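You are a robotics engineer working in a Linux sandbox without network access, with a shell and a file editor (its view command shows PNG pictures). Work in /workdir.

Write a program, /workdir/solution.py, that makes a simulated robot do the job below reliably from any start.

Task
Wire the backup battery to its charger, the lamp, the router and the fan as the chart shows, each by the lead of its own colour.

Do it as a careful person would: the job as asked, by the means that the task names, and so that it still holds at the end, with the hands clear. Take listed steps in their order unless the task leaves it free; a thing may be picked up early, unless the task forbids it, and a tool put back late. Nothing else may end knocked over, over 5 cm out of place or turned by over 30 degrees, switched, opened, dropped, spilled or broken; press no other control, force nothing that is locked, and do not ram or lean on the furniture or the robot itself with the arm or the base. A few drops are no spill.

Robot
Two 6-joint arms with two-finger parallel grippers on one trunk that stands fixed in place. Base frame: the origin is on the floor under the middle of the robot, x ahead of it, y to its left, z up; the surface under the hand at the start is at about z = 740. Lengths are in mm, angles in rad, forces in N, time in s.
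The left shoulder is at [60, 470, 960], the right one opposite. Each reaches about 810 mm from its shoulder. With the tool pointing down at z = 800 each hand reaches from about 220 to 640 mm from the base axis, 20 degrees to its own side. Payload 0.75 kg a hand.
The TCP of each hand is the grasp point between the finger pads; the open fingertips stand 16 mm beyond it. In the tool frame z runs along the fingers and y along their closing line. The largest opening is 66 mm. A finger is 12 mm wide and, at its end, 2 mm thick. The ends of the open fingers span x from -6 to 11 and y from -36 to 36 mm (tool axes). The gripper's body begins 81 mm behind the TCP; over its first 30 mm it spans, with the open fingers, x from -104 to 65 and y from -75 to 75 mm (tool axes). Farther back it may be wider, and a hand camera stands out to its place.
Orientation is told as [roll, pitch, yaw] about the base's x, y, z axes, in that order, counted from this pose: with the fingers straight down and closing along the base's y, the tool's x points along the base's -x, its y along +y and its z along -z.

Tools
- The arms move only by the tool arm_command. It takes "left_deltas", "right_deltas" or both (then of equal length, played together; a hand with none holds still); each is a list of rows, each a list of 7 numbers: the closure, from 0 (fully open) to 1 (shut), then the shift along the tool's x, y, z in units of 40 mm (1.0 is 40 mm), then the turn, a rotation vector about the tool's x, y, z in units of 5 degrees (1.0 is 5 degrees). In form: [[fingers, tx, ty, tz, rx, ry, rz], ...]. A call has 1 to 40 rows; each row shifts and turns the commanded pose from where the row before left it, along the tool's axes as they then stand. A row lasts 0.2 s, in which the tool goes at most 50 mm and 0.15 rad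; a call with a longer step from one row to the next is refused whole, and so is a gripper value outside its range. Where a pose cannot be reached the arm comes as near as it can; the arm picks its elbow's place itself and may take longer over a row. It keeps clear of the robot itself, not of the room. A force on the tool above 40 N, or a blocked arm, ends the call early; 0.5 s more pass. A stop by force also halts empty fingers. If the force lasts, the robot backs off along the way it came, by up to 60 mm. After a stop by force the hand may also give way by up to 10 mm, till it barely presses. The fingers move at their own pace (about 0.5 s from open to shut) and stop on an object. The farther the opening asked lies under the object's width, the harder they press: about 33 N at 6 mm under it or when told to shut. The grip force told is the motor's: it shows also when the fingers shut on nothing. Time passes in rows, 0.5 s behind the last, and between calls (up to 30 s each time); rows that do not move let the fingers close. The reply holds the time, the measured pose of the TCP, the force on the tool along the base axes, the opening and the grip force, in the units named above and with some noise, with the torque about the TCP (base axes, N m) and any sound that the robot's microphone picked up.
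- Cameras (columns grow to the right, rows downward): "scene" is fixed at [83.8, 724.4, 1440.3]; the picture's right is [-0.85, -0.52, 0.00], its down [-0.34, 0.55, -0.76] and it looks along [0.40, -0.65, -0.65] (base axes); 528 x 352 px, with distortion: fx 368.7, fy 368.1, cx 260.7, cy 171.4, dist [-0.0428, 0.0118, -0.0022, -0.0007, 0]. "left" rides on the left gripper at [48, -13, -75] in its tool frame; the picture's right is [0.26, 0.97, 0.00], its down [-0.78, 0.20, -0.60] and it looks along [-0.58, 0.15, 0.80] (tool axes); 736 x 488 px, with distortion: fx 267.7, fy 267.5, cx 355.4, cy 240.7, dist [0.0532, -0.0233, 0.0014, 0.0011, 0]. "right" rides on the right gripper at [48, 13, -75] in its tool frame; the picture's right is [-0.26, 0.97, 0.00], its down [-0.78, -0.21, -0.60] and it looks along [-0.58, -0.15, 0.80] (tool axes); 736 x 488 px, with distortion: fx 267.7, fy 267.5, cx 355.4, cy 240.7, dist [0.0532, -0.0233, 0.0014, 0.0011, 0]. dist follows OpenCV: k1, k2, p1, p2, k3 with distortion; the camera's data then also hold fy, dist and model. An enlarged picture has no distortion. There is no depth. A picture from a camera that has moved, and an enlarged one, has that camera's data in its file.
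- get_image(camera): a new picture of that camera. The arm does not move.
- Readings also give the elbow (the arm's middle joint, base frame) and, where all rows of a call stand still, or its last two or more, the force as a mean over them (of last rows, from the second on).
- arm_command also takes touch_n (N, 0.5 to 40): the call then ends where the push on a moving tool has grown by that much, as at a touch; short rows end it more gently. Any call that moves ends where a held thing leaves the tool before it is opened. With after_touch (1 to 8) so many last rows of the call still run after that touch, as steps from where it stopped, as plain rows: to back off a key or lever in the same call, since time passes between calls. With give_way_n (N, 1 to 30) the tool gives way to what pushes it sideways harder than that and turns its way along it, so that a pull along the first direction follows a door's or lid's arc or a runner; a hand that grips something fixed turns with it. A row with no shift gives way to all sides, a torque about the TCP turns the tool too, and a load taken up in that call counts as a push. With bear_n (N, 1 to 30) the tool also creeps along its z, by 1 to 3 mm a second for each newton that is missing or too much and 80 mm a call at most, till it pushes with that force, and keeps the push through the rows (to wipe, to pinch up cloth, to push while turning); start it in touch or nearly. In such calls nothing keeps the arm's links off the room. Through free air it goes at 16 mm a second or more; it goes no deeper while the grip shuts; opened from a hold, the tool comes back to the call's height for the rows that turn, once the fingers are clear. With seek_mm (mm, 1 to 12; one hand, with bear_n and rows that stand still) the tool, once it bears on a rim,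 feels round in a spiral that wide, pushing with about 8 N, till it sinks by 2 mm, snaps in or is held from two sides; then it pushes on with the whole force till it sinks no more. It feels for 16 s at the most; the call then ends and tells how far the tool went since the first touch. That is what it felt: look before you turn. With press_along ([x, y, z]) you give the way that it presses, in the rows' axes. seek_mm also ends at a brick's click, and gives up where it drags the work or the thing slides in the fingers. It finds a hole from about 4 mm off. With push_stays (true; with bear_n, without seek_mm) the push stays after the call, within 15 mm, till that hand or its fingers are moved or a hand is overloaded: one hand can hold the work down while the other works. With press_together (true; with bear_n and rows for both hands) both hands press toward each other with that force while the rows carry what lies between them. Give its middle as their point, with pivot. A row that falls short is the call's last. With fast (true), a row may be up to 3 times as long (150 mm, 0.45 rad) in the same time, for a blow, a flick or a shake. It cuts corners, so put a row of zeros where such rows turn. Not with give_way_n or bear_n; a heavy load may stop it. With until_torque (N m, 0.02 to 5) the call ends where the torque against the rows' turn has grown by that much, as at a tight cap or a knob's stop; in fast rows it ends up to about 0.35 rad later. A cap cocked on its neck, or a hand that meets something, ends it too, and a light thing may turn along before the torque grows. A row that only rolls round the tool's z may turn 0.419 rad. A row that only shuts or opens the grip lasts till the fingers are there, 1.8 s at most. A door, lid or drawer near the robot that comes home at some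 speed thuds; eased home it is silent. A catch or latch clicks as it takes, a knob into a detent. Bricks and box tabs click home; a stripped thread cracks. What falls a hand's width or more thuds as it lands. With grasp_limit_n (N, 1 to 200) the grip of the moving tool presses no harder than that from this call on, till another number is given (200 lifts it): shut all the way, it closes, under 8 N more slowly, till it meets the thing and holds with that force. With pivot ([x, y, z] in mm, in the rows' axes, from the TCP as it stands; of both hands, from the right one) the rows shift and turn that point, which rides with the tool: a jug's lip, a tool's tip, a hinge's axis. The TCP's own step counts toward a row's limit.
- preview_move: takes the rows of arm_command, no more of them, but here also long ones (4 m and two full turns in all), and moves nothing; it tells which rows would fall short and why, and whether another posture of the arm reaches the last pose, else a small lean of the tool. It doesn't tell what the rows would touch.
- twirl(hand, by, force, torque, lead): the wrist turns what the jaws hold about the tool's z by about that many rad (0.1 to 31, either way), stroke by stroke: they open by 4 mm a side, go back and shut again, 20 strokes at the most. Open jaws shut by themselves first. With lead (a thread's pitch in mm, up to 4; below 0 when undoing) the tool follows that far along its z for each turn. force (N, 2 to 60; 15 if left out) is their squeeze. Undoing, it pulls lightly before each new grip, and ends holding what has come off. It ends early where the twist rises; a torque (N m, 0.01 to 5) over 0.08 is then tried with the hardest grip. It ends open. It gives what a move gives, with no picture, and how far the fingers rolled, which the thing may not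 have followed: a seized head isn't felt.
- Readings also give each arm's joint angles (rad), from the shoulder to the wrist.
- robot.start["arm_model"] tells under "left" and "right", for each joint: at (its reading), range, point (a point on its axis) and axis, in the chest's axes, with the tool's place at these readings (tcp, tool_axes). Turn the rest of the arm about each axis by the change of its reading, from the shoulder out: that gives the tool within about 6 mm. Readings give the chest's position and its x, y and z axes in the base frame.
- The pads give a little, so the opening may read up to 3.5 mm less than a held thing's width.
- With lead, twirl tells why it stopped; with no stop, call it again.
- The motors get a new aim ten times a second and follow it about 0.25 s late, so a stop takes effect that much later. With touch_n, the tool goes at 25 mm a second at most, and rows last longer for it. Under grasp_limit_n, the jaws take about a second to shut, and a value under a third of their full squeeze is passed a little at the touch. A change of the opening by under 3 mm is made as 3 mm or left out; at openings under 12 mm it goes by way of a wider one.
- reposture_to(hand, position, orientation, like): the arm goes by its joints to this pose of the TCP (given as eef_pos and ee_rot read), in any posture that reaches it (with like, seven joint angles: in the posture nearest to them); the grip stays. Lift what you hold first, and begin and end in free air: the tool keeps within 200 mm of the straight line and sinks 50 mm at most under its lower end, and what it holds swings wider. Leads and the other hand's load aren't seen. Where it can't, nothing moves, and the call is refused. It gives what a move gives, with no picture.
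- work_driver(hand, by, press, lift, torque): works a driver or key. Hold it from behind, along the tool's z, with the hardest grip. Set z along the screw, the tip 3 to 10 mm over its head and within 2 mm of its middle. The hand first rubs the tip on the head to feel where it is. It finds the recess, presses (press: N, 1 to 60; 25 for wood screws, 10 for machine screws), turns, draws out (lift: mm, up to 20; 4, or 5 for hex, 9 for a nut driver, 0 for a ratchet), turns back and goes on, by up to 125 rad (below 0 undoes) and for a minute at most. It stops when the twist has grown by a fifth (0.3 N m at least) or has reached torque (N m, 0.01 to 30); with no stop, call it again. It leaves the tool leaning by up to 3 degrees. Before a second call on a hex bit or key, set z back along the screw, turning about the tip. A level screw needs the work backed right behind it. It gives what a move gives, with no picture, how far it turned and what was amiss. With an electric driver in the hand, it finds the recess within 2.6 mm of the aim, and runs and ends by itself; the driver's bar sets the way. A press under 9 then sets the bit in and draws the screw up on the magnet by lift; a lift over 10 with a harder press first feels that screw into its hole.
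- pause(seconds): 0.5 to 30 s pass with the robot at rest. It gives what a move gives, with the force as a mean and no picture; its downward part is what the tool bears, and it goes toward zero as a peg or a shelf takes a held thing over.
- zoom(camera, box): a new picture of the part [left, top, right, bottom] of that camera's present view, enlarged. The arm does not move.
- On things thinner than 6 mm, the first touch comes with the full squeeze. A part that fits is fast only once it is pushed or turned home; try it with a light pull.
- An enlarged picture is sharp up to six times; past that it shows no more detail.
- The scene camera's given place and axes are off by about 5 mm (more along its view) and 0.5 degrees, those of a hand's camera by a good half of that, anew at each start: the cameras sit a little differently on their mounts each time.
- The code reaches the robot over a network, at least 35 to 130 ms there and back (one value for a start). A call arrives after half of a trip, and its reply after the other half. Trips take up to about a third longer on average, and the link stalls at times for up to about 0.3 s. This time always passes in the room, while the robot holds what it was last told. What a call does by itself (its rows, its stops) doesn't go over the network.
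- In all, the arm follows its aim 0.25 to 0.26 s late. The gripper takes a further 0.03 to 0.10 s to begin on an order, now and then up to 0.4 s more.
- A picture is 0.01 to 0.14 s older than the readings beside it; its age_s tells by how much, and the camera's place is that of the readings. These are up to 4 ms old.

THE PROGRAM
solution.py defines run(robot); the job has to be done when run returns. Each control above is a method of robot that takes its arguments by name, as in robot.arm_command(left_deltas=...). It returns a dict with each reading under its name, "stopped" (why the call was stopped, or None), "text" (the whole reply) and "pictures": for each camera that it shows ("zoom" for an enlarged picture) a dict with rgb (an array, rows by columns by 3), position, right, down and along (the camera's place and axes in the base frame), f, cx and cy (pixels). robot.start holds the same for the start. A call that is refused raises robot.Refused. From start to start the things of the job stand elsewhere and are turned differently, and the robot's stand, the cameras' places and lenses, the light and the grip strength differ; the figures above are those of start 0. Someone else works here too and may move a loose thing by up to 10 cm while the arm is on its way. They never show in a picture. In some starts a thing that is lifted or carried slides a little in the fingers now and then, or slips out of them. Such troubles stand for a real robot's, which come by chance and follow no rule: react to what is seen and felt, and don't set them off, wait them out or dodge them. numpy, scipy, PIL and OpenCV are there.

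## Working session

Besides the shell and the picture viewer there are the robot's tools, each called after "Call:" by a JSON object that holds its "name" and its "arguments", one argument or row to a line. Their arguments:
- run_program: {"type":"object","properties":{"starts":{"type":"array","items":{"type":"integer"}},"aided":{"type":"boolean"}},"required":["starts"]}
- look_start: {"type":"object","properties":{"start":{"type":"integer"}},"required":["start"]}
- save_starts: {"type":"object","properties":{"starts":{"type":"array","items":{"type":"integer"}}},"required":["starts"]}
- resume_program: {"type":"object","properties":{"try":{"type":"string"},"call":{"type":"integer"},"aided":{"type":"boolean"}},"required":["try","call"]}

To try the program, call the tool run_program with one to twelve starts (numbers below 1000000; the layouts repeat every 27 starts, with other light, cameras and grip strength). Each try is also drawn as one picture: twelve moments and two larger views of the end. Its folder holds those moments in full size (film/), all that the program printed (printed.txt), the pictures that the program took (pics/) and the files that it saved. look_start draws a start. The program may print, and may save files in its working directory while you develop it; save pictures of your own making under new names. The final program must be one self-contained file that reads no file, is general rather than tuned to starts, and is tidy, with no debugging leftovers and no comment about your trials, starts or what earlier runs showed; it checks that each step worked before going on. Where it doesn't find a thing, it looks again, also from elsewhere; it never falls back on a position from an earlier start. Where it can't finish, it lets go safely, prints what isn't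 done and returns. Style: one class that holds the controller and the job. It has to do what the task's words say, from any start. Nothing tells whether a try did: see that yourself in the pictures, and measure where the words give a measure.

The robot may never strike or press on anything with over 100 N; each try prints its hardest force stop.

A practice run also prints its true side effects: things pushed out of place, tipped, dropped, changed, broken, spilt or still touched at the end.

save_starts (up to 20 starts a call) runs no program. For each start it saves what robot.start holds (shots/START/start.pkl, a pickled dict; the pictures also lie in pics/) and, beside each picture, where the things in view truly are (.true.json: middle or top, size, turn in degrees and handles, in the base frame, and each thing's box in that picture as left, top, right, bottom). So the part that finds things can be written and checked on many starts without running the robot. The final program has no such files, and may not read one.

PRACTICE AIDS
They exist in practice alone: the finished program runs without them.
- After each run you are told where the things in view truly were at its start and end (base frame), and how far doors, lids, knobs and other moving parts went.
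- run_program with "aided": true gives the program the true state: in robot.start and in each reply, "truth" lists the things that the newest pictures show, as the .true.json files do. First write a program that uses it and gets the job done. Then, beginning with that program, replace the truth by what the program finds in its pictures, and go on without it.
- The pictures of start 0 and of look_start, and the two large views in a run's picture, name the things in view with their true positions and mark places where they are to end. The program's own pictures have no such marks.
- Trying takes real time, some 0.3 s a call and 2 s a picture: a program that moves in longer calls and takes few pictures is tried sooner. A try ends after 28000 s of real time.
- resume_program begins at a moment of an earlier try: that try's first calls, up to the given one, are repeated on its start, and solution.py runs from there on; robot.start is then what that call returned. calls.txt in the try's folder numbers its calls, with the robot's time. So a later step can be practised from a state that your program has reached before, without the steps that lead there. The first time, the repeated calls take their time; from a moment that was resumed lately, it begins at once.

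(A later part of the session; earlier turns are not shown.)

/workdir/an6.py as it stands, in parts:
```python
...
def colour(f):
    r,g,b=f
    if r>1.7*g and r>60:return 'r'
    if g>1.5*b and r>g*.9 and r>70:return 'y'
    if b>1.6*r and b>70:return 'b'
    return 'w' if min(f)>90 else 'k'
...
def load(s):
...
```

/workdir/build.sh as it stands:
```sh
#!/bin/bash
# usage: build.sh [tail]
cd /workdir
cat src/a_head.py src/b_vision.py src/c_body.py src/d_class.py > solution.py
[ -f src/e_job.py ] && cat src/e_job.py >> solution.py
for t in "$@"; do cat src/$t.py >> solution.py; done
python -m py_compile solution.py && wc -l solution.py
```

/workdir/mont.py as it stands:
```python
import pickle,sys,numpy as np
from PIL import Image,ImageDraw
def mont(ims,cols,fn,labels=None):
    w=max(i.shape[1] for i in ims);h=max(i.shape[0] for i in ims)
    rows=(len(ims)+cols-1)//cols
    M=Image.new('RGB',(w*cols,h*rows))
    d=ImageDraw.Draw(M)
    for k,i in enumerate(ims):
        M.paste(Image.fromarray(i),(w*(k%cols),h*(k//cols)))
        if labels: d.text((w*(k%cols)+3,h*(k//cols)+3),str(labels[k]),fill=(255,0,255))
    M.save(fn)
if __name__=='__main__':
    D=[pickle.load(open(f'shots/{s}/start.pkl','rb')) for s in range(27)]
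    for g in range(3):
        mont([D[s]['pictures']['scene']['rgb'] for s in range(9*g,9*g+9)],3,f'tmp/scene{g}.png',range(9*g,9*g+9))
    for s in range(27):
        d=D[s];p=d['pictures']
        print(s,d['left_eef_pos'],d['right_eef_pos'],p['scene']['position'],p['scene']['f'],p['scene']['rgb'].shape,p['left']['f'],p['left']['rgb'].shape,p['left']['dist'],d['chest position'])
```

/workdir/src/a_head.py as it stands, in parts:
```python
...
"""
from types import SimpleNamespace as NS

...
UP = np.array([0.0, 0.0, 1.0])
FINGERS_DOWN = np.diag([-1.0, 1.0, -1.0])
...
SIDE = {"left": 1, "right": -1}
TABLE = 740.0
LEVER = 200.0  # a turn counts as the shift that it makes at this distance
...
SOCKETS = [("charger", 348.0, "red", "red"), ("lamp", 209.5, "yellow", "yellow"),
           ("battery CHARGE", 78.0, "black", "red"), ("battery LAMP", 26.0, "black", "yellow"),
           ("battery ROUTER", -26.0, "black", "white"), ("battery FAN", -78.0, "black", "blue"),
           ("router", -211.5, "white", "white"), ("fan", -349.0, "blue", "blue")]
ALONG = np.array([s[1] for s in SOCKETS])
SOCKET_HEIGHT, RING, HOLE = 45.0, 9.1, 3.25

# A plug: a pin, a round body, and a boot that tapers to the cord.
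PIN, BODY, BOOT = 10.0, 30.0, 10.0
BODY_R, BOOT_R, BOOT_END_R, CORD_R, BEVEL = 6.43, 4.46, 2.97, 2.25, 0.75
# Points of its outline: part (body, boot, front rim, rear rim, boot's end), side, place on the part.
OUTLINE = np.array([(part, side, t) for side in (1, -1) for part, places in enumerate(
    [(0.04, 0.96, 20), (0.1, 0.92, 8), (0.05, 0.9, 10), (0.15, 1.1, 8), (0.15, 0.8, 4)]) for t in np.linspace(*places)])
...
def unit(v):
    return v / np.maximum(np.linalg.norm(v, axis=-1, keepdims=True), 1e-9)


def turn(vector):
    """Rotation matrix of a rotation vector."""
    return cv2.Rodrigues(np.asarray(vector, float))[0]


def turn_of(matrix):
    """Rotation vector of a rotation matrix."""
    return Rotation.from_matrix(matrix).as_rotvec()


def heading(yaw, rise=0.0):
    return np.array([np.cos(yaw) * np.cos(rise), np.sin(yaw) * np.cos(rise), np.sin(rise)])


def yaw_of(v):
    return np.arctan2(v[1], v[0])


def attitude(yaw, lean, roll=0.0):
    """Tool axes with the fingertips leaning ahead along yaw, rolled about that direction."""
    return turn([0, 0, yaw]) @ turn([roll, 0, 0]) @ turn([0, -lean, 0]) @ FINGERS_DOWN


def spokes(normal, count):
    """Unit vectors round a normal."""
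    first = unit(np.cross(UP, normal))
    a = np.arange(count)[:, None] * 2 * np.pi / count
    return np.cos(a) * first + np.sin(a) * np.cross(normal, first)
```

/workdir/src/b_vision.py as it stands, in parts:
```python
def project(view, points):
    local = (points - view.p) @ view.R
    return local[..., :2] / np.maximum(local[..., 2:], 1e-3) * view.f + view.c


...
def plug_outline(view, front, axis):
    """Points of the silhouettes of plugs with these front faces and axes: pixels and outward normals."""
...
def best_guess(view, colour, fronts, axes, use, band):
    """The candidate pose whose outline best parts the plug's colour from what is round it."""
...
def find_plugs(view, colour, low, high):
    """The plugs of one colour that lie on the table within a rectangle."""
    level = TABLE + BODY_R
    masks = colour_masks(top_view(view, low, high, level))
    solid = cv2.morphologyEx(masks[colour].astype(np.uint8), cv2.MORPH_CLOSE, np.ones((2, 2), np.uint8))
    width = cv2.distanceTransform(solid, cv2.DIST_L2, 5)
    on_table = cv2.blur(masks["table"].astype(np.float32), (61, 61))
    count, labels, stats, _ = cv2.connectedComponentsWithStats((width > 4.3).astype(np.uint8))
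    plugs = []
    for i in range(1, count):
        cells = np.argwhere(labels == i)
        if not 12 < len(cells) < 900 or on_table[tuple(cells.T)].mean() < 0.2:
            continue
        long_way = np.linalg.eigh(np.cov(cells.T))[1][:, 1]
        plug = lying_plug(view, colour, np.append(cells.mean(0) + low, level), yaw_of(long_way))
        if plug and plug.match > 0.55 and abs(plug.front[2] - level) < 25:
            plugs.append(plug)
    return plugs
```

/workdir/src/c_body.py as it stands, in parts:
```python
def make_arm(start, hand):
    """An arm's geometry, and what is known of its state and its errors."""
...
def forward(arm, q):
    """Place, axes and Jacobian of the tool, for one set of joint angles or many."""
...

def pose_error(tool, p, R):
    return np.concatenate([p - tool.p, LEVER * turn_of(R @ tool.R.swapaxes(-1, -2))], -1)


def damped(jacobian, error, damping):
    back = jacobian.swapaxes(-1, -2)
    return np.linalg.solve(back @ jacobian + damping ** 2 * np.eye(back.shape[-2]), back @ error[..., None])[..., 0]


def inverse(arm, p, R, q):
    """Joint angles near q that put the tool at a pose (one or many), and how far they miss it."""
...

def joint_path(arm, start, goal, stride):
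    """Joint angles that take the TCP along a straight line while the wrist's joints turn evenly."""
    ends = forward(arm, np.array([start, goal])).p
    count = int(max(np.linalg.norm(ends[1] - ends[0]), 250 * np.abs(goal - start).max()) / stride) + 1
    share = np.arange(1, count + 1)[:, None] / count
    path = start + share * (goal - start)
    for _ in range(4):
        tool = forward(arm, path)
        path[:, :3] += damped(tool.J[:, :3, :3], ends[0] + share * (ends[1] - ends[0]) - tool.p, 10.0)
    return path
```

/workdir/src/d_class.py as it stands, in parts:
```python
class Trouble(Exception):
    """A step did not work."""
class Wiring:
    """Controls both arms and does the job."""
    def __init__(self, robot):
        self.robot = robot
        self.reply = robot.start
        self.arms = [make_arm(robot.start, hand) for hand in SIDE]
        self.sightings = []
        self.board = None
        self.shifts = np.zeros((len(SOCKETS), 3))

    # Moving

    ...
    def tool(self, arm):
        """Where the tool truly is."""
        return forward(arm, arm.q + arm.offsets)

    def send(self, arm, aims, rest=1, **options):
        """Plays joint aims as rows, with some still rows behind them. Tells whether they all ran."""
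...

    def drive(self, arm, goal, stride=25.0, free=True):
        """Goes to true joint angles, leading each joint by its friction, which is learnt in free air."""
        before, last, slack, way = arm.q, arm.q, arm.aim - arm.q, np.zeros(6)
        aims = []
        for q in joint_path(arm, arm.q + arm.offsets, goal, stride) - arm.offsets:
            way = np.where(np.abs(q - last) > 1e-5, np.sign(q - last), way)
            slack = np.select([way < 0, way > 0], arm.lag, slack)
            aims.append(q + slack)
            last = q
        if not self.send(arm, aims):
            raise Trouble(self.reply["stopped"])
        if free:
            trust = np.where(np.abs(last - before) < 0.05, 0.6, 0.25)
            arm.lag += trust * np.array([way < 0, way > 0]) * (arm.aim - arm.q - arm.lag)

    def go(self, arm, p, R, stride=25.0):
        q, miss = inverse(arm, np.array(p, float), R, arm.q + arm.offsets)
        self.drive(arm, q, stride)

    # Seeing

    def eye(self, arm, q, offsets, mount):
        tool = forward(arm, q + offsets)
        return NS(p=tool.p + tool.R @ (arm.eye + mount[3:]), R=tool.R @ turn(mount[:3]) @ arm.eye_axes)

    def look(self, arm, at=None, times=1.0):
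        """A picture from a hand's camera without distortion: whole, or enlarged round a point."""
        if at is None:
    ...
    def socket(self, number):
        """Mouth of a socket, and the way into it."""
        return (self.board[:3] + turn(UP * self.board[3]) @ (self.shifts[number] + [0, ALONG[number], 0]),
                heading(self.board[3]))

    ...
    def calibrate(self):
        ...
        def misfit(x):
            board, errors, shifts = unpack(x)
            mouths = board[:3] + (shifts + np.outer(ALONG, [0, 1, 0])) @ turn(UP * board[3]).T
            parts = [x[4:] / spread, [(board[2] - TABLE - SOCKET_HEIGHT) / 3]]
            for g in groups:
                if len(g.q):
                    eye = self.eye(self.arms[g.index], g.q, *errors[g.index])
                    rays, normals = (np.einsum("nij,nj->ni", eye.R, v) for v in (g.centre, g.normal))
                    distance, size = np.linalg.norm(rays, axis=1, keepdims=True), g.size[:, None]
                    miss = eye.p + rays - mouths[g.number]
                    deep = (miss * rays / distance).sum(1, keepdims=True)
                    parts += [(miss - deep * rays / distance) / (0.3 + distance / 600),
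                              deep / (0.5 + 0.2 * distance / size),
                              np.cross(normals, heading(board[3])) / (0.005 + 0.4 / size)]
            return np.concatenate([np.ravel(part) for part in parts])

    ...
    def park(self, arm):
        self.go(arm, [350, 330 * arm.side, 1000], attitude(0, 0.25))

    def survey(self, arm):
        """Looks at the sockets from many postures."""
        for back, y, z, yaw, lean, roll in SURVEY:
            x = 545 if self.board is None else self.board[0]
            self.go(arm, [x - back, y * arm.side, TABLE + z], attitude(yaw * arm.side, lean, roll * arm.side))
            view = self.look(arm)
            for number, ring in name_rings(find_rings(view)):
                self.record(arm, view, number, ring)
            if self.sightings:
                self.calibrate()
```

View /workdir/runs/011_start0/film.png

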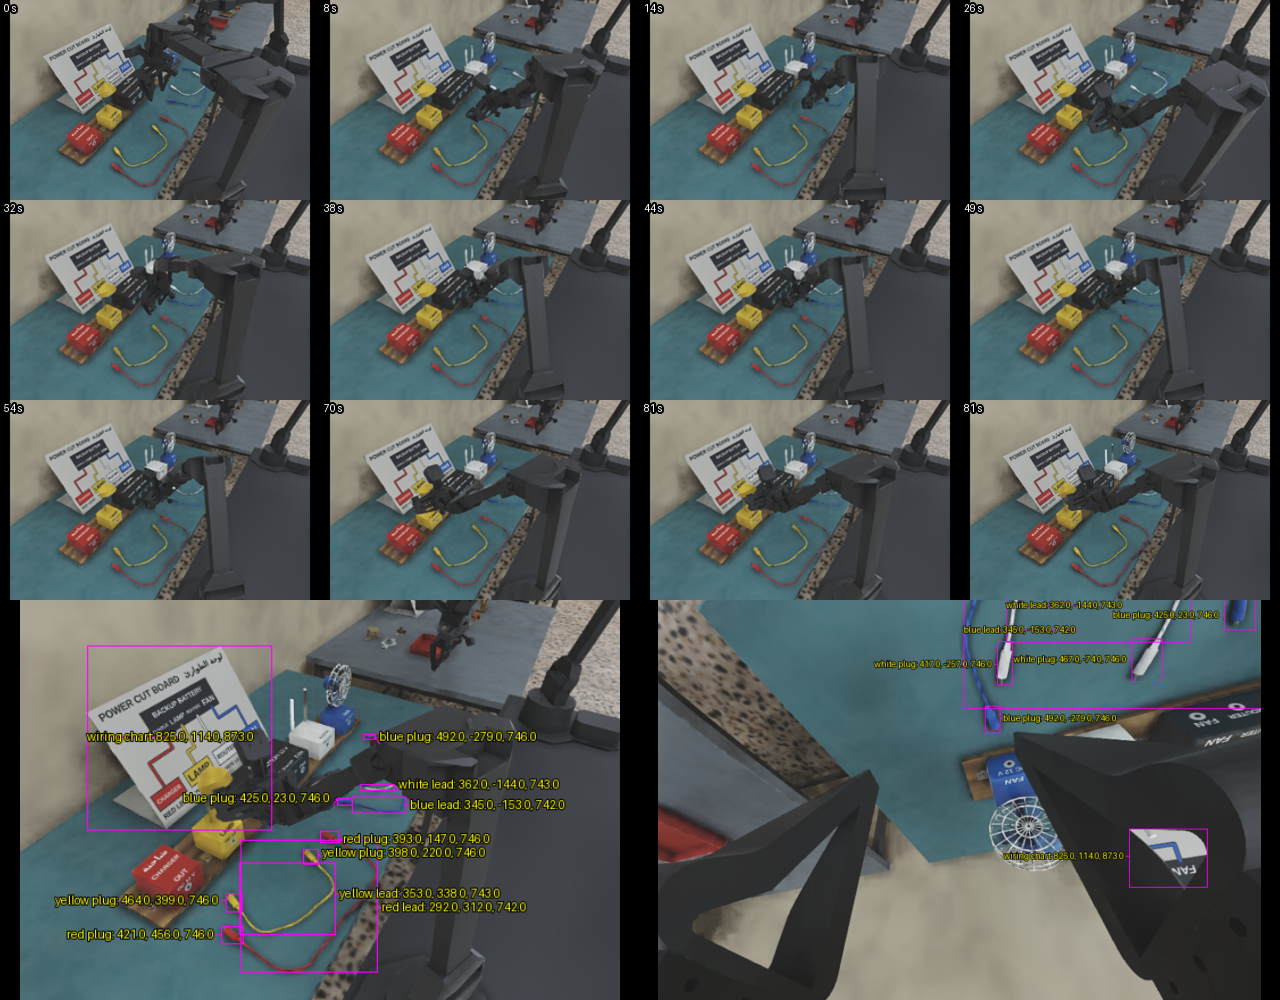

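```bash
cd /workdir && tail -8 runs/011_start0/calls.txt
```

```text
40 55.8 s arm_command
41 56.8 s arm_command
42 57.8 s arm_command
43 58.8 s arm_command
44 62.6 s arm_command
45 69.8 s arm_command
46 72.7 s arm_command
47 81.0 s arm_command
```

```bash
cd /workdir && python - <<'E'
s=open('src/a_head.py').read()
s=s.replace('''
# A plug: a pin''','''# Corners of what stands on the board, from the middle of the sockets' row: the devices, the board,
# the lamp's shade and stem, the router's aerials, the fan's cage, and the chart behind them.
OBSTACLES = np.array([[(0, -400, -45), (120, 400, 45)], [(-16, -420, -45), (130, 420, -25)],
                      [(-10, 173, 130), (62, 246, 178)], [(20, 200, 0), (70, 220, 170)],
                      [(58, -260, 0), (75, -163, 150)], [(25, -411, 45), (95, -287, 170)],
                      [(150, -400, -45), (400, 400, 260)]], float)
# Corners of the hand's parts in the tool frame: the fingers, their bulges, rail, housing and camera.
HAND_PARTS = [[(-10, -18, -20), (16, 18, -10)], [(-22, -32, -81), (28, 32, -35)], [(-45, -75, -111), (30, 75, -81)],
              [(-104, -24, -160), (40, 24, -92)], [(35, -35, -95), (68, 35, -60)]]
HAND = np.concatenate([np.stack(np.meshgrid(*[np.linspace(a, b, int((b - a) / 16) + 2) for a, b in zip(*part)]), -1)
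                       .reshape(-1, 3) for part in HAND_PARTS])

# A plug: a pin''')
open('src/a_head.py','w').write(s)

s=open('src/c_body.py').read()
s+='''

def postures(arm, p, R):
    """For many poses: the true joint angles with the wrist bent either way, and how awkward they are."""
    seed = np.tile([0.0, 0.4, 1.7, 0.0, 0.9, 0.0], (len(p), 1))
    seed[:, 0] = arm.axis[0, 2] * yaw_of((p - arm.point[1]).T)
    q, miss = inverse(arm, p, R, seed)
    q = (np.array([q, q * [1, 1, 1, 1, -1, 1] + [0, 0, 0, np.pi, 0, np.pi]]) + np.pi) % (2 * np.pi) - np.pi
    q, miss = inverse(arm, p, R, np.where(q[:1, :, 4:5] > 0, q, q[::-1]))
    read = q - arm.offsets
    room = np.minimum(read - arm.range[:, 0], arm.range[:, 1] - read).min(-1)
    bend = np.minimum(np.sign(q[..., 4]) * read[..., 4], np.abs(q[..., 4]))
    return q, (unease(room, 0.12, 0.5) + unease(bend, 0.16, 0.4) + unease(np.minimum(q, read)[..., 2], 0.35, 0.9)
               + np.where(miss < 0.5, 0, np.inf))


def unease(value, least, ample):
    """A cost that is nothing where a value is ample, and endless under the least that will do."""
    return np.where(value < least, np.inf, 4 * (np.maximum(ample - value, 0) / (ample - least)) ** 2)


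def usual_hold(lean, behind=GRIP_PLACE):
    """Front and axis in the tool frame of a plug that was taken from the table with this lean."""
    axis = np.array([-np.cos(lean), 0.0, np.sin(lean)])
    pads = np.array([2.5, 0.0, 16 - (BODY_R - 8.5 * np.sin(lean)) / np.cos(lean)])
    return NS(front=pads + behind * axis, axis=axis)


def plug_axes(axis):
    """Axes of a held plug in the tool frame: ahead, left, up."""
    up = unit(np.cross(axis, [0.0, 1.0, 0.0]))
    return np.column_stack([axis, np.cross(up, axis), up])


def carrying(hold, front, yaw, roll=0.0):
    """The tool's pose that puts a held plug's front at a place, level and pointing along yaw."""
    R = turn(UP * yaw) @ turn([roll, 0, 0]) @ plug_axes(hold.axis).T
    return front - R @ hold.front, R
'''
s=s.replace('''def pose_error(tool, p, R):
    return np.concatenate([p - tool.p, LEVER * turn_of(R @ tool.R.swapaxes(-1, -2))], -1)''','''def pose_error(tool, p, R):
    return np.concatenate([p - tool.p, LEVER * turn_of(R @ tool.R.swapaxes(-1, -2))], -1)''')
open('src/c_body.py','w').write(s)
s=open('src/a_head.py').read()
s=s.replace('''    """Rotation vector of a rotation matrix."""
    return Rotation.from_matrix(matrix).as_rotvec()''','''    """Rotation vectors of rotation matrices."""
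    return Rotation.from_matrix(matrix.reshape(-1, 3, 3)).as_rotvec().reshape(matrix.shape[:-1])''')
s=s.replace('''# Points of its outline''','''GRIP_PLACE = 17.0  # from the body's front to the middle of the finger pads
# Points of its outline''')
open('src/a_head.py','w').write(s)
E
cat > tp.py <<'E'
import pickle,json,time
exec(''.join(open(f'src/{n}.py').read() for n in('a_head','b_vision','c_body')))
np.set_printoptions(precision=2,suppress=True,linewidth=220)
S=pickle.load(open('shots/0/start.pkl','rb'));print(len(HAND))
for h in SIDE:
  a=make_arm(S,h)
  for lean in(.35,.6):
    for yaw in(-.6,0,.6,3):
        G=[(x,y) for x in(260,330,400,470,530) for y in range(-150,560,50)]
        P=[carrying(usual_hold(lean),np.array([x,y*a.side,746.5]),yaw*a.side) for x,y in G];t=time.time()
        q,c=postures(a,np.array([p for p,R in P]),np.array([R for p,R in P]))
        ch=lambda c:'.' if min(c)==np.inf else('+' if c[0]<1 else '-' if c[1]<1 else 'p' if c[0]<=c[1] else 'm')
        s=''.join(ch(x) for x in c.T);print(h,lean,yaw,'\t',' | '.join(s[i*15:i*15+15] for i in range(5)),'%.2f'%(time.time()-t))
E
python tp.py
```

```text
768
left 0.35 -0.6 	 .p++++p..mmmmm+ | .p++++p....pp++ | ..p++++p...pp++ | ...p+++++pp++++ | ....p++++++++++ 0.05
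left 0.35 0 	 ..++++++++pmmmm | ..m++++++pp.... | ..mp+++++pp.... | ...m++++++pp.pp | ....m++++++++++ 0.05
left 0.35 0.6 	 ...p++++++++mmm | ...m+++++++++pp | ....m++++++++pp | ....mm+++++++++ | .....mm++++++++ 0.05
left 0.35 3 	 ...p++++pp....p | ....p+++pp....p | .....ppppp....p | .......pp.....p | ..............p 0.05
left 0.6 -0.6 	 m++++++--m..mm- | m++++p--------- | .m++pppm-----++ | ..m+p....m+++++ | ..mppp...pp++++ 0.05
left 0.6 0 	 ..m+++++--m...m | ..m++++++--mmmm | ..m+++++++----- | ...m+++++++mmmm | ....m++++pp...p 0.05
left 0.6 0.6 	 ...m++++++--m.. | ...mm++++++---- | ....m++++++++-- | .....m+++++++++ | ......m++++++++ 0.05
left 0.6 3 	 ....m++ppm..... | .....mppp...... | .......pp...... | ..............p | ............... 0.05
right 0.35 -0.6 	 .p++++m..mmmmm+ | .p++++p....mm++ | ..p++++p...mm++ | ...p+++++pp++++ | ....p++++++++++ 0.05
right 0.35 0 	 ..++++++++mmmmm | ..p++++++mm.... | ..pp+++++mm.... | ...p++++++pp.pp | ....p++++++++++ 0.05
right 0.35 0.6 	 ...p++++++++mmm | ...p+++++++++mm | ....p++++++++mm | ....pp+++++++++ | .....pp++++++++ 0.05
right 0.35 3 	 ...p++++pp....p | ....p+++pp....p | .....ppppp....p | .......pp.....p | ..............p 0.05
right 0.6 -0.6 	 p++++++--m..mm- | p++++m--------- | .p++mmmm-----++ | ..p+m....m+++++ | ..pppp...mm++++ 0.05
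right 0.6 0 	 ..p+++++--m...m | ..p++++++--mmmm | ..p+++++++----- | ...p+++++++mmmm | ....p++++mm...m 0.05
right 0.6 0.6 	 ...p++++++--m.. | ...pp++++++---- | ....p++++++++-- | .....p+++++++++ | ......p++++++++ 0.05
right 0.6 3 	 ....p++ppm..... | .....pppp...... | .......pp...... | ..............p | ............... 0.05
```

```bash
cd /workdir && python - <<'E'
s=open('src/c_body.py').read()
old=s[s.index('def joint_path'):s.index('def postures')]
new='''def joint_path(arm, start, goal, stride, bulge=(0, 0, 0)):
    """Joint angles that take the TCP along a line, or an arch, while the wrist's joints turn evenly."""
    first, last = forward(arm, np.array([start, goal])).p
    length = np.linalg.norm(last - first) + 2 * np.linalg.norm(bulge)
    count = int(max(length, 200 * np.abs(goal - start).max()) / stride) + 1
    share = np.arange(1, count + 1)[:, None] / count
    places = first + share * (last - first) + (1 - (2 * share - 1) ** 4) * bulge
    path = start + share * (goal - start)
    for _ in range(5):
        tool = forward(arm, path)
        path[:, :3] += damped(tool.J[:, :3, :3], places - tool.p, 20.0)
    return path


'''
s=s.replace(old,new)
open('src/c_body.py','w').write(s)

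s=open('src/d_class.py').read()
old=s[s.index('    def drive('):s.index('    # Seeing')]
new='''    def follow(self, arm, path, free=True):
        """Runs through true joint angles, leading each joint by its friction, which is learnt in free air."""
        before, last, slack, way = arm.q, arm.q, arm.aim - arm.q, np.zeros(6)
        aims = []
        for q in path - arm.offsets:
            way = np.where(np.abs(q - last) > 1e-5, np.sign(q - last), way)
            slack = np.select([way < 0, way > 0], arm.lag, slack)
            aims.append(q + slack)
            last = q
        if aims and not self.send(arm, aims):
            raise Trouble(self.reply["stopped"])
        if free:
            trust = np.where(np.abs(last - before) < 0.05, 0.5, 0.25)
            arm.lag += trust * np.array([way < 0, way > 0]) * (arm.aim - arm.q - arm.lag)

    def shift(self, arm, p, R, stride=10.0, free=True):
        """A short straight move."""
        start = arm.q + arm.offsets
        self.follow(arm, joint_path(arm, start, inverse(arm, p, R, start)[0], stride), free)

    def grip(self, arm, opening):
        arm.closure = 1 - opening / 66
        self.send(arm, [arm.aim], rest=3)

    def clearance(self, p, R):
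        """For many poses: the hand's distance from the table, the board's things and the plugs in them."""
        points = p[:, None] + HAND @ R.swapaxes(1, 2)
        if self.board is None:
            return points[..., 2].min(1) - TABLE
        points = (points - self.board[:3]) @ turn(UP * self.board[3])
        plugs = [np.array([(-BODY - BOOT, -BODY_R, -BODY_R), (0, BODY_R, BODY_R)]) + [0, ALONG[k], 0] for k in self.done]
        room = points[..., 2].min(1) + SOCKET_HEIGHT - BODY_R
        for low, high in [*OBSTACLES, *plugs]:
            room = np.minimum(room, np.linalg.norm(points - np.clip(points, low, high), axis=2).min(1))
        return room

    def travel(self, arm, goal):
        """A long move to true joint angles, round what stands in the way."""
        start = arm.q + arm.offsets
        routes = []
        for back, up in ((0, 0), (40, 0), (0, 40), (80, 20), (40, 80), (120, 120)):
            path = joint_path(arm, start, goal, 25.0, (-back, 0, up))
            tools = forward(arm, np.vstack([start, path]))
            routes.append((min(self.clearance(tools.p, tools.R).min(), 20) - (back + up) / 50, path))
        path = max(routes, key=lambda route: route[0])[1]
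        bend = (path[:, 4] - arm.offsets[4]) * np.sign(goal[4] - arm.offsets[4])
        if arm.q[4] * (goal[4] - arm.offsets[4]) < 0:
            # Rows cannot take the wrist through its straight posture: that stretch goes by the joints.
            beyond = min((bend < 0.2).sum(), len(path) - 1)
            self.follow(arm, path[bend < -0.2])
            arm.aim = path[beyond] - arm.offsets
            pose = forward(arm, arm.aim)
            self.note(self.robot.reposture_to(
                hand=arm.hand, position=pose.p.tolist(), like=np.insert(arm.aim, 2, 0).tolist(),
                orientation=Rotation.from_matrix(pose.R @ FINGERS_DOWN).as_euler("xyz").tolist()))
            path = path[beyond:]
        self.follow(arm, path)

    def go(self, arm, p, R):
        """Travels to a pose in the handiest posture. Tells whether there is one."""
        q, cost = postures(arm, np.array([p], float), R[None])
        cost = cost[:, 0] + np.abs(q[:, 0] - arm.q).sum(1)
        if cost.min() < np.inf:
            self.travel(arm, q[cost.argmin(), 0])
        return cost.min() < np.inf

'''
s=s.replace(old,new)
s=s.replace('''        self.shifts = np.zeros((len(SOCKETS), 3))
''','''        self.shifts = np.zeros((len(SOCKETS), 3))
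        self.done = set()
''')
s=s.replace('''            self.go(arm, [x - back, y * arm.side, TABLE + z], attitude(yaw * arm.side, lean, roll * arm.side))
''','''            if not self.go(arm, [x - back, y * arm.side, TABLE + z], attitude(yaw * arm.side, lean, roll * arm.side)):
                continue
''')
s=s.replace('''            parts = [x[4:] / spread, [(board[2] - TABLE - SOCKET_HEIGHT) / 3]]''','''            parts = [x[4:] / spread, [(board[2] - TABLE - SOCKET_HEIGHT) / 1.0]]''')
open('src/d_class.py','w').write(s)

s=open('src/b_vision.py').read()
s=s.replace('''    on_table = cv2.blur(masks["table"].astype(np.float32), (61, 61))
''','''    table = cv2.findNonZero(cv2.erode(masks["table"].astype(np.uint8), np.ones((9, 9), np.uint8)))
    if table is None:
        return []
    on_table = cv2.fillConvexPoly(np.zeros_like(solid), cv2.convexHull(table), 1)
''')
open('src/b_vision.py','w').write(s)
E
cat > src/e_job.py <<'E'

    def loose_plugs(self, view, colour, low, high):
        """The plugs that lie in front of the board, without those in its sockets."""
        seated = [unit(mouth - inward * BODY / 2 - view.p) for mouth, inward in map(self.socket, self.done)]
        return [plug for plug in find_plugs(view, colour, low, high)
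                if (middle_of(plug) - self.board[:3]) @ heading(self.board[3]) < -12
                and all(np.linalg.norm(np.cross(middle_of(plug) - view.p, ray)) > 12 for ray in seated)]

    def search(self, colour, count, y):
        """Looks over the table, beginning near y, till it has seen so many loose plugs of a colour."""
        found = []
        for side_y, (x, lean) in sorted(product((350, 140, -140, -350), ((400, 0.1), (310, -0.1), (440, 0.25))),
                                        key=lambda spot: abs(spot[0] - y)):
            arm = self.use(self.arms[side_y < 0])
            if self.go(arm, [x, side_y, TABLE + 200], attitude(0, lean)):
                for plug in self.loose_plugs(self.look(arm), colour, (160, side_y - 280), (660, side_y + 280)):
                    if plug.match > 0.7 and all(np.linalg.norm(middle_of(plug) - middle_of(p)) > 12 for p in found):
                        found.append(plug)
            if len(found) >= count:
                break
        return sorted(found, key=lambda plug: -plug.match)[:count]

    def use(self, arm):
        """Gets the other arm out of this one's way."""
        for other in self.arms:
            if other is not arm and np.linalg.norm(self.tool(other).p - [350, 330 * other.side, 1000]) > 50:
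                self.park(other)
        return arm

    # Planning

    def rate(self, arm, poses):
        """Joint angles and cost of each of some poses, for either bend of the wrist."""
        p, R = map(np.array, zip(*poses))
        q, cost = postures(arm, p, R)
        return q, cost + unease(self.clearance(p, R), 4, 18)

    def plan_entry(self, arm, hold, number, start):
        """The best roll about the plug for pushing it into a socket, coming from the joint angles start."""
        mouth, inward = self.socket(number)
        rolls = np.linspace(-0.8, 0.8, 17)
        q, cost = self.rate(arm, [carrying(hold, mouth - inward * gap, self.board[3], roll)
                                  for gap in (STANDOFF, -2) for roll in rolls])
        (far, near), cost = np.split(q, 2, 1), sum(np.split(cost, 2, 1)) / 2 + (rolls / 0.6) ** 2
        twist = np.abs((far - start)[..., 3] + (far - start)[..., 5])
        cost = cost + 0.1 * np.abs(far - start).sum(2) + unease(-twist, -7, -2) + unease(-np.abs(far - near).max(2), -1, -0.3)
        best = np.unravel_index(cost.argmin(), cost.shape)
        return NS(cost=cost[best], q=far[best], roll=rolls[best[1]])

    def plan_pick(self, plug, number, arms):
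        """The best arm and lean for taking a plug to a socket."""
        plans = []
        for arm in arms:
            leans = np.linspace(0.15, 0.65, 6)
            q, cost = self.rate(arm, [carrying(usual_hold(lean), plug.front + UP * up, yaw_of(plug.axis))
                                      for up in (LIFT, 0) for lean in leans])
            (high, low), cost = np.split(q, 2, 1), sum(np.split(cost, 2, 1)) / 2 + ((leans - 0.5) / 0.25) ** 2
            cost = cost + unease(-np.abs(high - low).max(2), -1.2, -0.4)
            for bend, i in np.argwhere(cost < np.inf):
                entry = self.plan_entry(arm, usual_hold(leans[i]), number, high[bend, i])
                plans.append(NS(arm=arm, lean=leans[i], q=high[bend, i], cost=cost[bend, i] + min(entry.cost, 100)))
        if not plans:
            raise Trouble("the plug lies where no hand can take it")
        return min(plans, key=lambda plan: plan.cost)

    # Handling a plug

    def pick(self, plug, plan):
        arm, hold = plan.arm, usual_hold(plan.lean)
        arm.closure = 0.5
        self.travel(arm, plan.q)
        for _ in range(4):
            self.shift(arm, *carrying(hold, plug.front + UP * 30 - plug.axis * 10, yaw_of(plug.axis)))
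            near = middle_of(plug)
            seen = self.loose_plugs(self.look(arm), plug.colour, near[:2] - 60, near[:2] + 60)
            if not seen:
                raise Trouble("the plug is no longer there")
            plug = min(seen, key=lambda p: np.linalg.norm(middle_of(p) - near))
            print('hover', plug.front, plug.axis, 'moved', middle_of(plug) - near, round(plug.match, 2))
            if np.linalg.norm(middle_of(plug) - near) < 10:
                break
        p, R = carrying(hold, plug.front, yaw_of(plug.axis))
        self.shift(arm, p + UP * 7, R, 6)
        for up in (2, 0, -2, -4, -6, -8, -10):
            self.shift(arm, p + UP * up, R, 3, free=False)
            print('down', up, self.tool(arm).p - p, self.reply[arm.hand + '_wrist_force'])
            if self.tool(arm).p[2] > p[2] + up + 2:
                break
        self.grip(arm, 0)
        print('grip', self.reply[arm.hand + '_opening'], self.reply[arm.hand + '_finger_force'], self.tool(arm).p - p)
        self.shift(arm, p + UP * LIFT, R)
        hold.colour = plug.colour
        return hold

    def measure(self, arm, hold):
        """Where the plug sits in the fingers."""
        tool, axes = self.tool(arm), plug_axes(hold.axis)
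        view = self.look(arm, tool.p + tool.R @ (hold.front - hold.axis * 20), 3.0)
        frame = tool.R @ axes
        view.p, view.R = (view.p - tool.p) @ frame, frame.T @ view.R
        part, side, t = OUTLINE.T
        use = ~((side == arm.side) & ((part == 0) | ((part == 2) & (t > 0.45))))
        rng = np.random.default_rng(0)
        ways = heading(np.zeros(3000), rng.normal(0, 0.2, 3000)).T
        middles = middle_of(hold) @ axes + rng.normal(0, 1, (3000, 3)) * [4, 1.5, 2.5]
        front, axis = best_guess(view, hold.colour, middles + ways * BODY / 2, ways, use, 1.2 * view.f / 100)
        plug = fit_plug(view, hold.colour, front, axis, np.diag([0.05, 0.2, 0.05, 40, 1]) ** 2, (2.5, 2, 1.5, 1, 0.7, 0.5, 0.4), use)
        print('held', axes @ plug.front, axes @ plug.axis, 'change', plug.front - hold.front @ axes, plug.axis, round(plug.match, 2), np.array(plug.shares))
        return NS(colour=hold.colour, front=axes @ plug.front, axis=axes @ plug.axis)
E
python - <<'E'
s=open('/workdir/src/a_head.py').read()
s=s.replace('from types import','from itertools import product\nfrom types import')
s=s.replace('''# Points of its outline''','''LIFT, STANDOFF = 45.0, 35.0  # how high it is lifted, and how far from the socket its body arrives
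# Points of its outline''')
s=s.replace('''def spokes(''','''def middle_of(plug):
    return plug.front - plug.axis * BODY / 2


def spokes(''')
open('/workdir/src/a_head.py','w').write(s)
E
cat > src/dev.py <<'E'


# ---- dev recorder
import pickle, time, sys, os
np.set_printoptions(precision=2, suppress=True, linewidth=220)
VIEWS=[]
_look=Wiring.look
def look(self,arm,*a,**k):
    v=_look(self,arm,*a,**k);v.marks=[];v.who=sys._getframe(1).f_code.co_name;v.hand=arm.hand;v.t=self.reply['t'];VIEWS.append(v);return v
Wiring.look=look
_fp=fit_plug
def fit_plug(view,*a,**k):
    r=_fp(view,*a,**k)
    if r and hasattr(view,'marks'): view.marks.append((plug_outline(view,r.front,r.axis)[0],r.match));view.fp=(a,k)
    return r
_fr=fit_ring
def fit_ring(view,*a,**k):
    r=_fr(view,*a,**k)
    if r and hasattr(view,'marks') and (r.rim>.7 or view.who!='survey'): view.marks.append((project(view,r.centre+np.r_[spokes(r.normal,36)*RING,spokes(r.normal,12)*HOLE]),r.rim));view.fr=(a,k)
    return r
fit_ring=fit_ring
_note=Wiring.note
def note(self,reply):
    _note(self,reply)
    for l in reply['text'].split('\n'):
        if not l.startswith(('t:','left_','right_','chest','left joints','right joints','stops so')): print('   >> t=%.0f'%reply['t'],l[:200])
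Wiring.note=note
def dump():
    os.makedirs('ov',exist_ok=True)
    for i,v in enumerate(VIEWS):
        im=v.rgb.clip(0,255).astype(np.uint8);v.rgb=cv2.imencode('.jpg',im,[cv2.IMWRITE_JPEG_QUALITY,97,cv2.IMWRITE_JPEG_SAMPLING_FACTOR,cv2.IMWRITE_JPEG_SAMPLING_FACTOR_444])[1]
        for P,m in v.marks:
            if m>.55 or v.f>400:
                for u in P: cv2.circle(im,tuple(int(x) for x in np.clip(u,-1e4,1e4).round()),1 if v.f>400 else 0,(0,255,0) if m>.7 else (255,0,255),-1)
        cv2.imwrite('ov/%03d_%s_%s_%d.jpg'%(i,v.who,v.hand[0],v.t),im[::-1,::-1,::-1],[cv2.IMWRITE_JPEG_QUALITY,92])
    pickle.dump(VIEWS,open('views.pkl','wb'))
E
cat > src/t2.py <<'E'


def run(robot):
  try:
    w=Wiring(robot)
    for a in w.arms: w.park(a)
    a=w.arms[0]
    w.survey(a);print(len(w.sightings),w.fit.cost,w.board,np.degrees(a.offsets),a.mount)
    for k in (2,):
        P=w.search('red',2,w.socket(1)[0][1]);P.sort(key=lambda p:p.front[1]);plug=P[0]
        plan=w.plan_pick(plug,k,[a]);print(plan.lean,plan.cost,plan.q)
        hold=w.pick(plug,plan);hold=w.measure(a,hold)
        e=w.plan_entry(a,hold,k,a.q+a.offsets);print(e);w.travel(a,e.q)
        mouth,n=w.socket(k);B=turn(UP*w.board[3])
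        p,R=carrying(hold,mouth-n*24,w.board[3],e.roll);w.shift(a,p-R[:,1]*8*a.side,R)
        hold=w.measure(a,hold)
        v=w.look(a,mouth,4);r=fit_ring(v,mouth,n,0.02,(3,2,1.5,1,.6,.4,.4));print('ring',(r.centre-mouth)@B,r.normal@B,r.rim,r.hole)
        mouth=r.centre
        def show(s):
            t=w.tool(a);ax=t.R@hold.axis;print(s,(t.p+t.R@hold.front+PIN*ax-mouth)@B,np.degrees(ax@B)[1:],((a.aim-a.q)*1000).round(),np.array(w.reply['left_wrist_force']),np.array(w.reply['left_wrist_torque']),w.reply['left_opening'])
        for gap in(18,15,13,11,9,7,5,3,1,-1,-3,-5,-7,-9):
            w.shift(a,*carrying(hold,mouth-n*gap,w.board[3],e.roll),3,free=gap>10);show(gap)
            if gap in(13,5,-3):w.look(a,mouth-n*15,3)
        w.measure(a,hold)
        t=w.tool(a);w.send(a,[a.q+a.lag.mean(0)]);show('relax');w.grip(a,30);w.look(a,mouth-n*15,3)
        w.shift(a,t.p-t.R[:,2]*40,t.R);w.grip(a,66);w.go(a,mouth+[-60,0,80],attitude(0,.1));w.look(a,mouth-n*15,4)
  except Trouble as e: print(e)
  finally: dump()
E
cat > ov.py <<'E'
import sys,glob,re
from mont import *
run=sorted(glob.glob('runs/%03d_start%s'%(int(sys.argv[1].split('_')[0]),sys.argv[1].split('_')[1] if '_' in sys.argv[1] else '*')))[0]
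F=sorted(glob.glob(run+'/ov/*.jpg'));s=sys.argv[2]
if re.match(r'^[-\d:]+$',s) and ':' in s: F=eval('F['+s+']')
elif re.match(r'^[-\d,]+$',s): F=[F[int(i)] for i in s.split(',')]
else: F=[f for f in F if re.search(s,f.split('/')[-1])]
cols=int(sys.argv[3]) if len(sys.argv)>3 else 3;W=min(736,1500//cols)
mont([np.array(Image.open(f).resize((W,W*2//3),Image.LANCZOS)) for f in F],cols,'tmp/a.png',[f.split('/')[-1][:-4] for f in F]);print(len(F))
E
./build.sh dev t2
```

```text
846 solution.py
```

Call:
{"name": "run_program", "arguments": {
  "starts": [0]
}}

```text
start 0: the program ran to its end; ended at 100 s after 78 calls; force stops 0; side effects: none; picture: runs/012_start0/film.png
truly, at the start (base frame, mm): red lead middle [292.0, 312.0, 742.0]; red plug middle [421.0, 456.0, 746.0], turned -95.0 degrees; red plug middle [393.0, 147.0, 746.0], turned -95.0 degrees; yellow lead middle [353.0, 338.0, 743.0]; yellow plug middle [464.0, 399.0, 746.0], turned -110.0 degrees; yellow plug middle [398.0, 220.0, 746.0], turned -110.0 degrees; white lead middle [362.0, -144.0, 743.0]; white plug middle [417.0, -257.0, 746.0], turned -105.0 degrees; white plug middle [467.0, -74.0, 746.0], turned -105.0 degrees; blue lead middle [345.0, -153.0, 742.0]; blue plug middle [492.0, -279.0, 746.0], turned -77.0 degrees; blue plug middle [425.0, 23.0, 746.0], turned -78.0 degrees
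truly, at the end (base frame, mm): red lead middle [362.0, 300.0, 746.0]; red plug middle [421.0, 456.0, 747.0], turned -92.0 degrees; red plug middle [528.0, 162.0, 775.0], turned -91.0 degrees; yellow lead middle [354.0, 338.0, 743.0]; yellow plug middle [464.0, 399.0, 746.0], turned -110.0 degrees; yellow plug middle [400.0, 219.0, 747.0], turned -110.0 degrees; white lead middle [362.0, -144.0, 743.0]; white plug middle [417.0, -257.0, 746.0], turned -105.0 degrees; white plug middle [467.0, -74.0, 746.0], turned -105.0 degrees; blue lead middle [345.0, -153.0, 742.0]; blue plug middle [492.0, -279.0, 746.0], turned -77.0 degrees; blue plug middle [425.0, 23.0, 746.0], turned -78.0 degrees; wiring chart middle [825.0, 114.0, 873.0], turned -90.0 degrees
9 -0.24  0.96] [-5.8, 8.1, 5.2]
down 0 [-0.58  0.24 -1.22] [0.7, -3.0, 3.9]
down -2 [-0.42 -0.63 -2.71] [-6.4, 8.6, 6.3]
down -4 [-0.31 -1.01 -2.91] [-2.3, -3.3, 9.3]
down -6 [ 0.37 -1.64 -3.03] [-11.6, 12.0, 13.6]
grip 11.5 33.1 [ 0.56 -2.89 -3.05]
held [-12.17  -0.09  19.47] [-0.85  0.    0.53] change [-1.46 -0.09  2.72] [ 1.    0.   -0.01] 0.97 [1.  0.8 1.  1.  1. ]
namespace(cost=np.float64(0.17693430578155012), q=array([ 0.75,  0.63,  1.68,  2.34, -0.56, -1.7 ]), roll=np.float64(0.0))
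held [-12.14  -0.1   19.41] [-0.85  0.    0.53] change [-0.06 -0.01  0.03] [ 1. -0. -0.] 0.82 [0.6  0.7  1.   1.   0.83]
ring [-0.27 -0.22 -1.01] [ 1.   -0.02 -0.02] 0.8194444444444444 0.6805555555555556
18 [-8.92  1.18 -3.04] [-0.3  -0.28] [ -1. -41.   4. -10.   4.   5.] [ 7.6 -8.1 -4.5] [0.26 0.08 0.18] 11.5
15 [-5.73  0.69 -1.07] [ 0.21 -0.37] [ -1.  -5. -11. -10.  -1.   9.] [-9.8  8.   2.9] [-0.19 -0.16 -0.19] 11.5
13 [-3.1   0.22  0.21] [0.24 0.24] [ -4.  -4. -14.   2.   7.  -5.] [-7.9  4.7  3.7] [0.21 0.13 0.16] 11.5
11 [-1.85 -0.01 -0.67] [0.29 0.29] [ -7.  -6. -16.  12.   7. -17.] [-9.8  7.9  3.6] [0.13 0.04 0.07] 11.5
9 [-0.62 -0.7  -1.07] [-0.1  -0.19] [ -7.  -6. -16.   0.   7.  -4.] [-11.8   7.3   6. ] [ 0.17 -0.02  0.1 ] 11.5
7 [-0.47 -0.72 -1.17] [ 0.05 -0.42] [ -9.  -3. -20.  -5.   7.  -5.] [-14.1   7.1   7.4] [ 0.21 -0.03  0.04] 11.5
5 [-0.28 -0.82 -1.21] [ 0.18 -0.63] [-14.  -3. -17. -16.  12.  -2.] [-22.7  11.8   8.4] [-0.21 -0.17 -0.09] 11.5
3 [ 0.16 -1.07 -1.21] [ 0.18 -0.77] [-15.   0. -23. -20.  18.  -2.] [-23.8  10.8  11.6] [0.28 0.21 0.35] 11.5
1 [ 0.36 -1.26 -4.24] [ 0.08 -1.1 ] [-17.  -4. -24. -23.  19.  -0.] [-27.8  15.9   9. ] [-0.07 -0.17 -0.02] 11.5
-1 [ 1.01 -1.2  -6.07] [ 0.08 -1.22] [-19.  -6. -26. -20.  20.  -4.] [-27.5  14.1  10.4] [0.18 0.11 0.31] 11.8
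-3 [ 4.05 -0.73 -7.64] [-0.06 -1.17] [-16.  -9. -27. -17.  12.  -4.] [-20.8   9.2   5.7] [0.17 0.19 0.26] 11.8
-5 [ 4.12 -0.43 -7.5 ] [ 0.26 -1.55] [-16. -39. -32. -29.  12.  -3.] [-19.7   9.   -2.8] [-0.14  0.32  0.14] 11.5
-7 [  5.46  -0.3  -10.33] [ 0.44 -1.74] [-17. -11. -29. -28.  15.  -7.] [-27.2  12.    7.5] [0.01 0.15 0.23] 11.8
-9 [  5.39  -0.14 -10.11] [ 0.51 -2.07] [-18. -41. -34. -38.  17.  -1.] [-28.   14.2  -5.5] [-0.28  0.08 -0.11] 11.5
held [-13.78   0.19  11.5 ] [-0.99  0.02  0.15] change [-2.84  0.3   7.56] [0.91 0.01 0.41] 0.93 [0.75 1.   1.   1.   1.  ]
relax [  5.32  -0.51 -10.3 ] [ 0.61 -2.08] [ -1. -23.  -4.  -1.   1.  -5.] [-0.2 -2.3  3.5] [-0.01 -0.04  0.1 ] 11.5
```

```bash
cd /workdir && head -8 runs/012_start0/printed.txt; grep -n repost runs/012_start0/calls.txt -B1; python ov.py 12 -12: 4
```

```text
29 12.618369332018961 [551.3   94.59 783.91   0.05] [ 0.    0.23  0.01 -2.77  1.94  0.39] [-0.   -0.02  0.   -4.17 -1.45  1.26]
0.55 0.26473444764779636 [ 0.95  0.45  1.98  2.21 -0.52 -1.49]
hover [405.69 151.89 749.27] [ 1.   -0.07 -0.  ] moved [-2.37 -1.25  1.85] 0.95
down 2 [-0.29 -0.24  0.96] [-5.8, 8.1, 5.2]
down 0 [-0.58  0.24 -1.22] [0.7, -3.0, 3.9]
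down -2 [-0.42 -0.63 -2.71] [-6.4, 8.6, 6.3]
down -4 [-0.31 -1.01 -2.91] [-2.3, -3.3, 9.3]
down -6 [ 0.37 -1.64 -3.03] [-11.6, 12.0, 13.6]
9-9 16.4 s arm_command
10:10 18.9 s reposture_to
--
15-15 23.5 s arm_command
16:16 24.9 s reposture_to
--
19-19 27.4 s arm_command
20:20 29.1 s reposture_to
--
22-22 30.4 s get_image
23:23 32.3 s reposture_to
--
34-34 46.7 s arm_command
35:35 48.3 s reposture_to
--
75-75 95.0 s arm_command
76:76 96.6 s reposture_to
12
```

View /workdir/tmp/a.png

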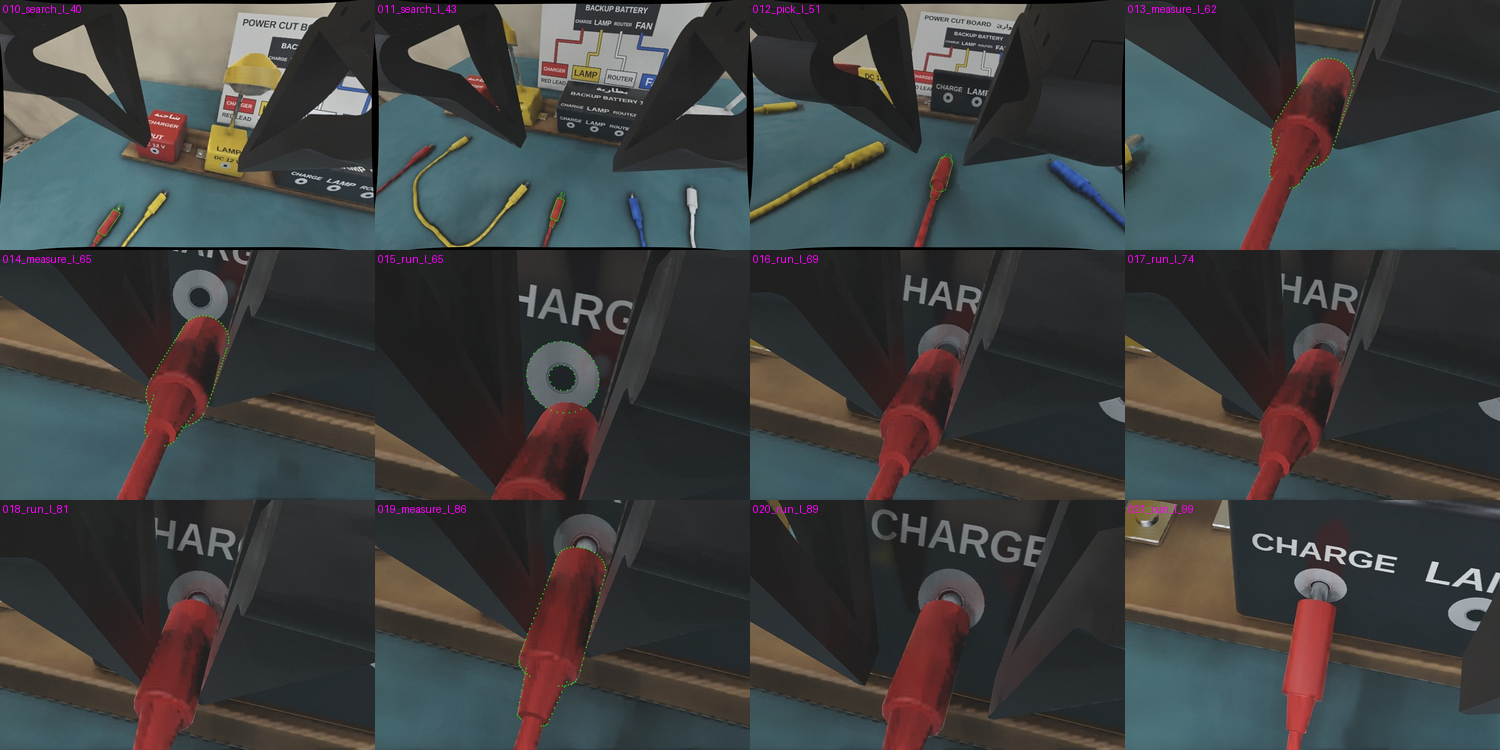

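```bash
cd /workdir && cat > src/t3.py <<'E'


def run(robot):
  try:
    w=Wiring(robot)
    for a in w.arms: w.park(a)
    a=w.arms[0];L=[]
    w.survey(a)
    mouth,n=w.socket(2);hold=usual_hold(.55);a.closure=1
    w.go(a,*carrying(hold,mouth-n*90+UP*20,w.board[3]))
    w.shift(a,*carrying(hold,mouth-n*80+UP*20,w.board[3]),3)
    way=np.array([-1,1,-1,1,1,1.])
    def step(d,k=1,rest=1,tag=''):
        w.send(a,[a.aim+d*(i+1)/k for i in range(k)],rest=rest);L.append((tag,a.q,a.aim,dict(w.reply)))
    step(way*.012,4)
    for d,k,c in((.001,1,14),(.003,1,7),(.006,6,6),(.006,1,6)):
        X=[]
        for i in range(c): step(way*d,k);X.append((a.aim-a.q)*1000)
        print(d,k);print(np.array(X).T.round(1))
    # press the shut fingers on the table and pull along it
    for P in([470,310,0],[500,100,0]):
      P=np.array(P)+[0,0,w.board[2]-45+19.];R=attitude(0,.3)
      w.go(a,P+UP*40,R);w.shift(a,P+UP*4,R,5)
      q0=a.aim;J=forward(a,a.q).J
      for i in range(7):
        step(np.linalg.solve(J,[0,0,-2,0,0,0.]),1,3,'press')
        if np.linalg.norm(w.reply['left_mean force'])>27:break
      w.send(a,[a.q+a.lag.mean(0)]);w.shift(a,P+UP*60,R)
    # static band: change aims within the friction
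    w.go(a,*carrying(hold,mouth-n*60+UP*20,w.board[3]));q0=a.q+a.lag.mean(0);rng=np.random.default_rng(0)
    for i in range(24): step(q0+rng.uniform(-1,1,6)*[.006,.018,.012,.01,.01,.01]-a.aim,1,4,'band')
    pickle.dump((a,L),open('log.pkl','wb'))
  except Trouble as e: print(e)
  finally: dump()
E
./build.sh dev t3
```

```text
852 solution.py
```

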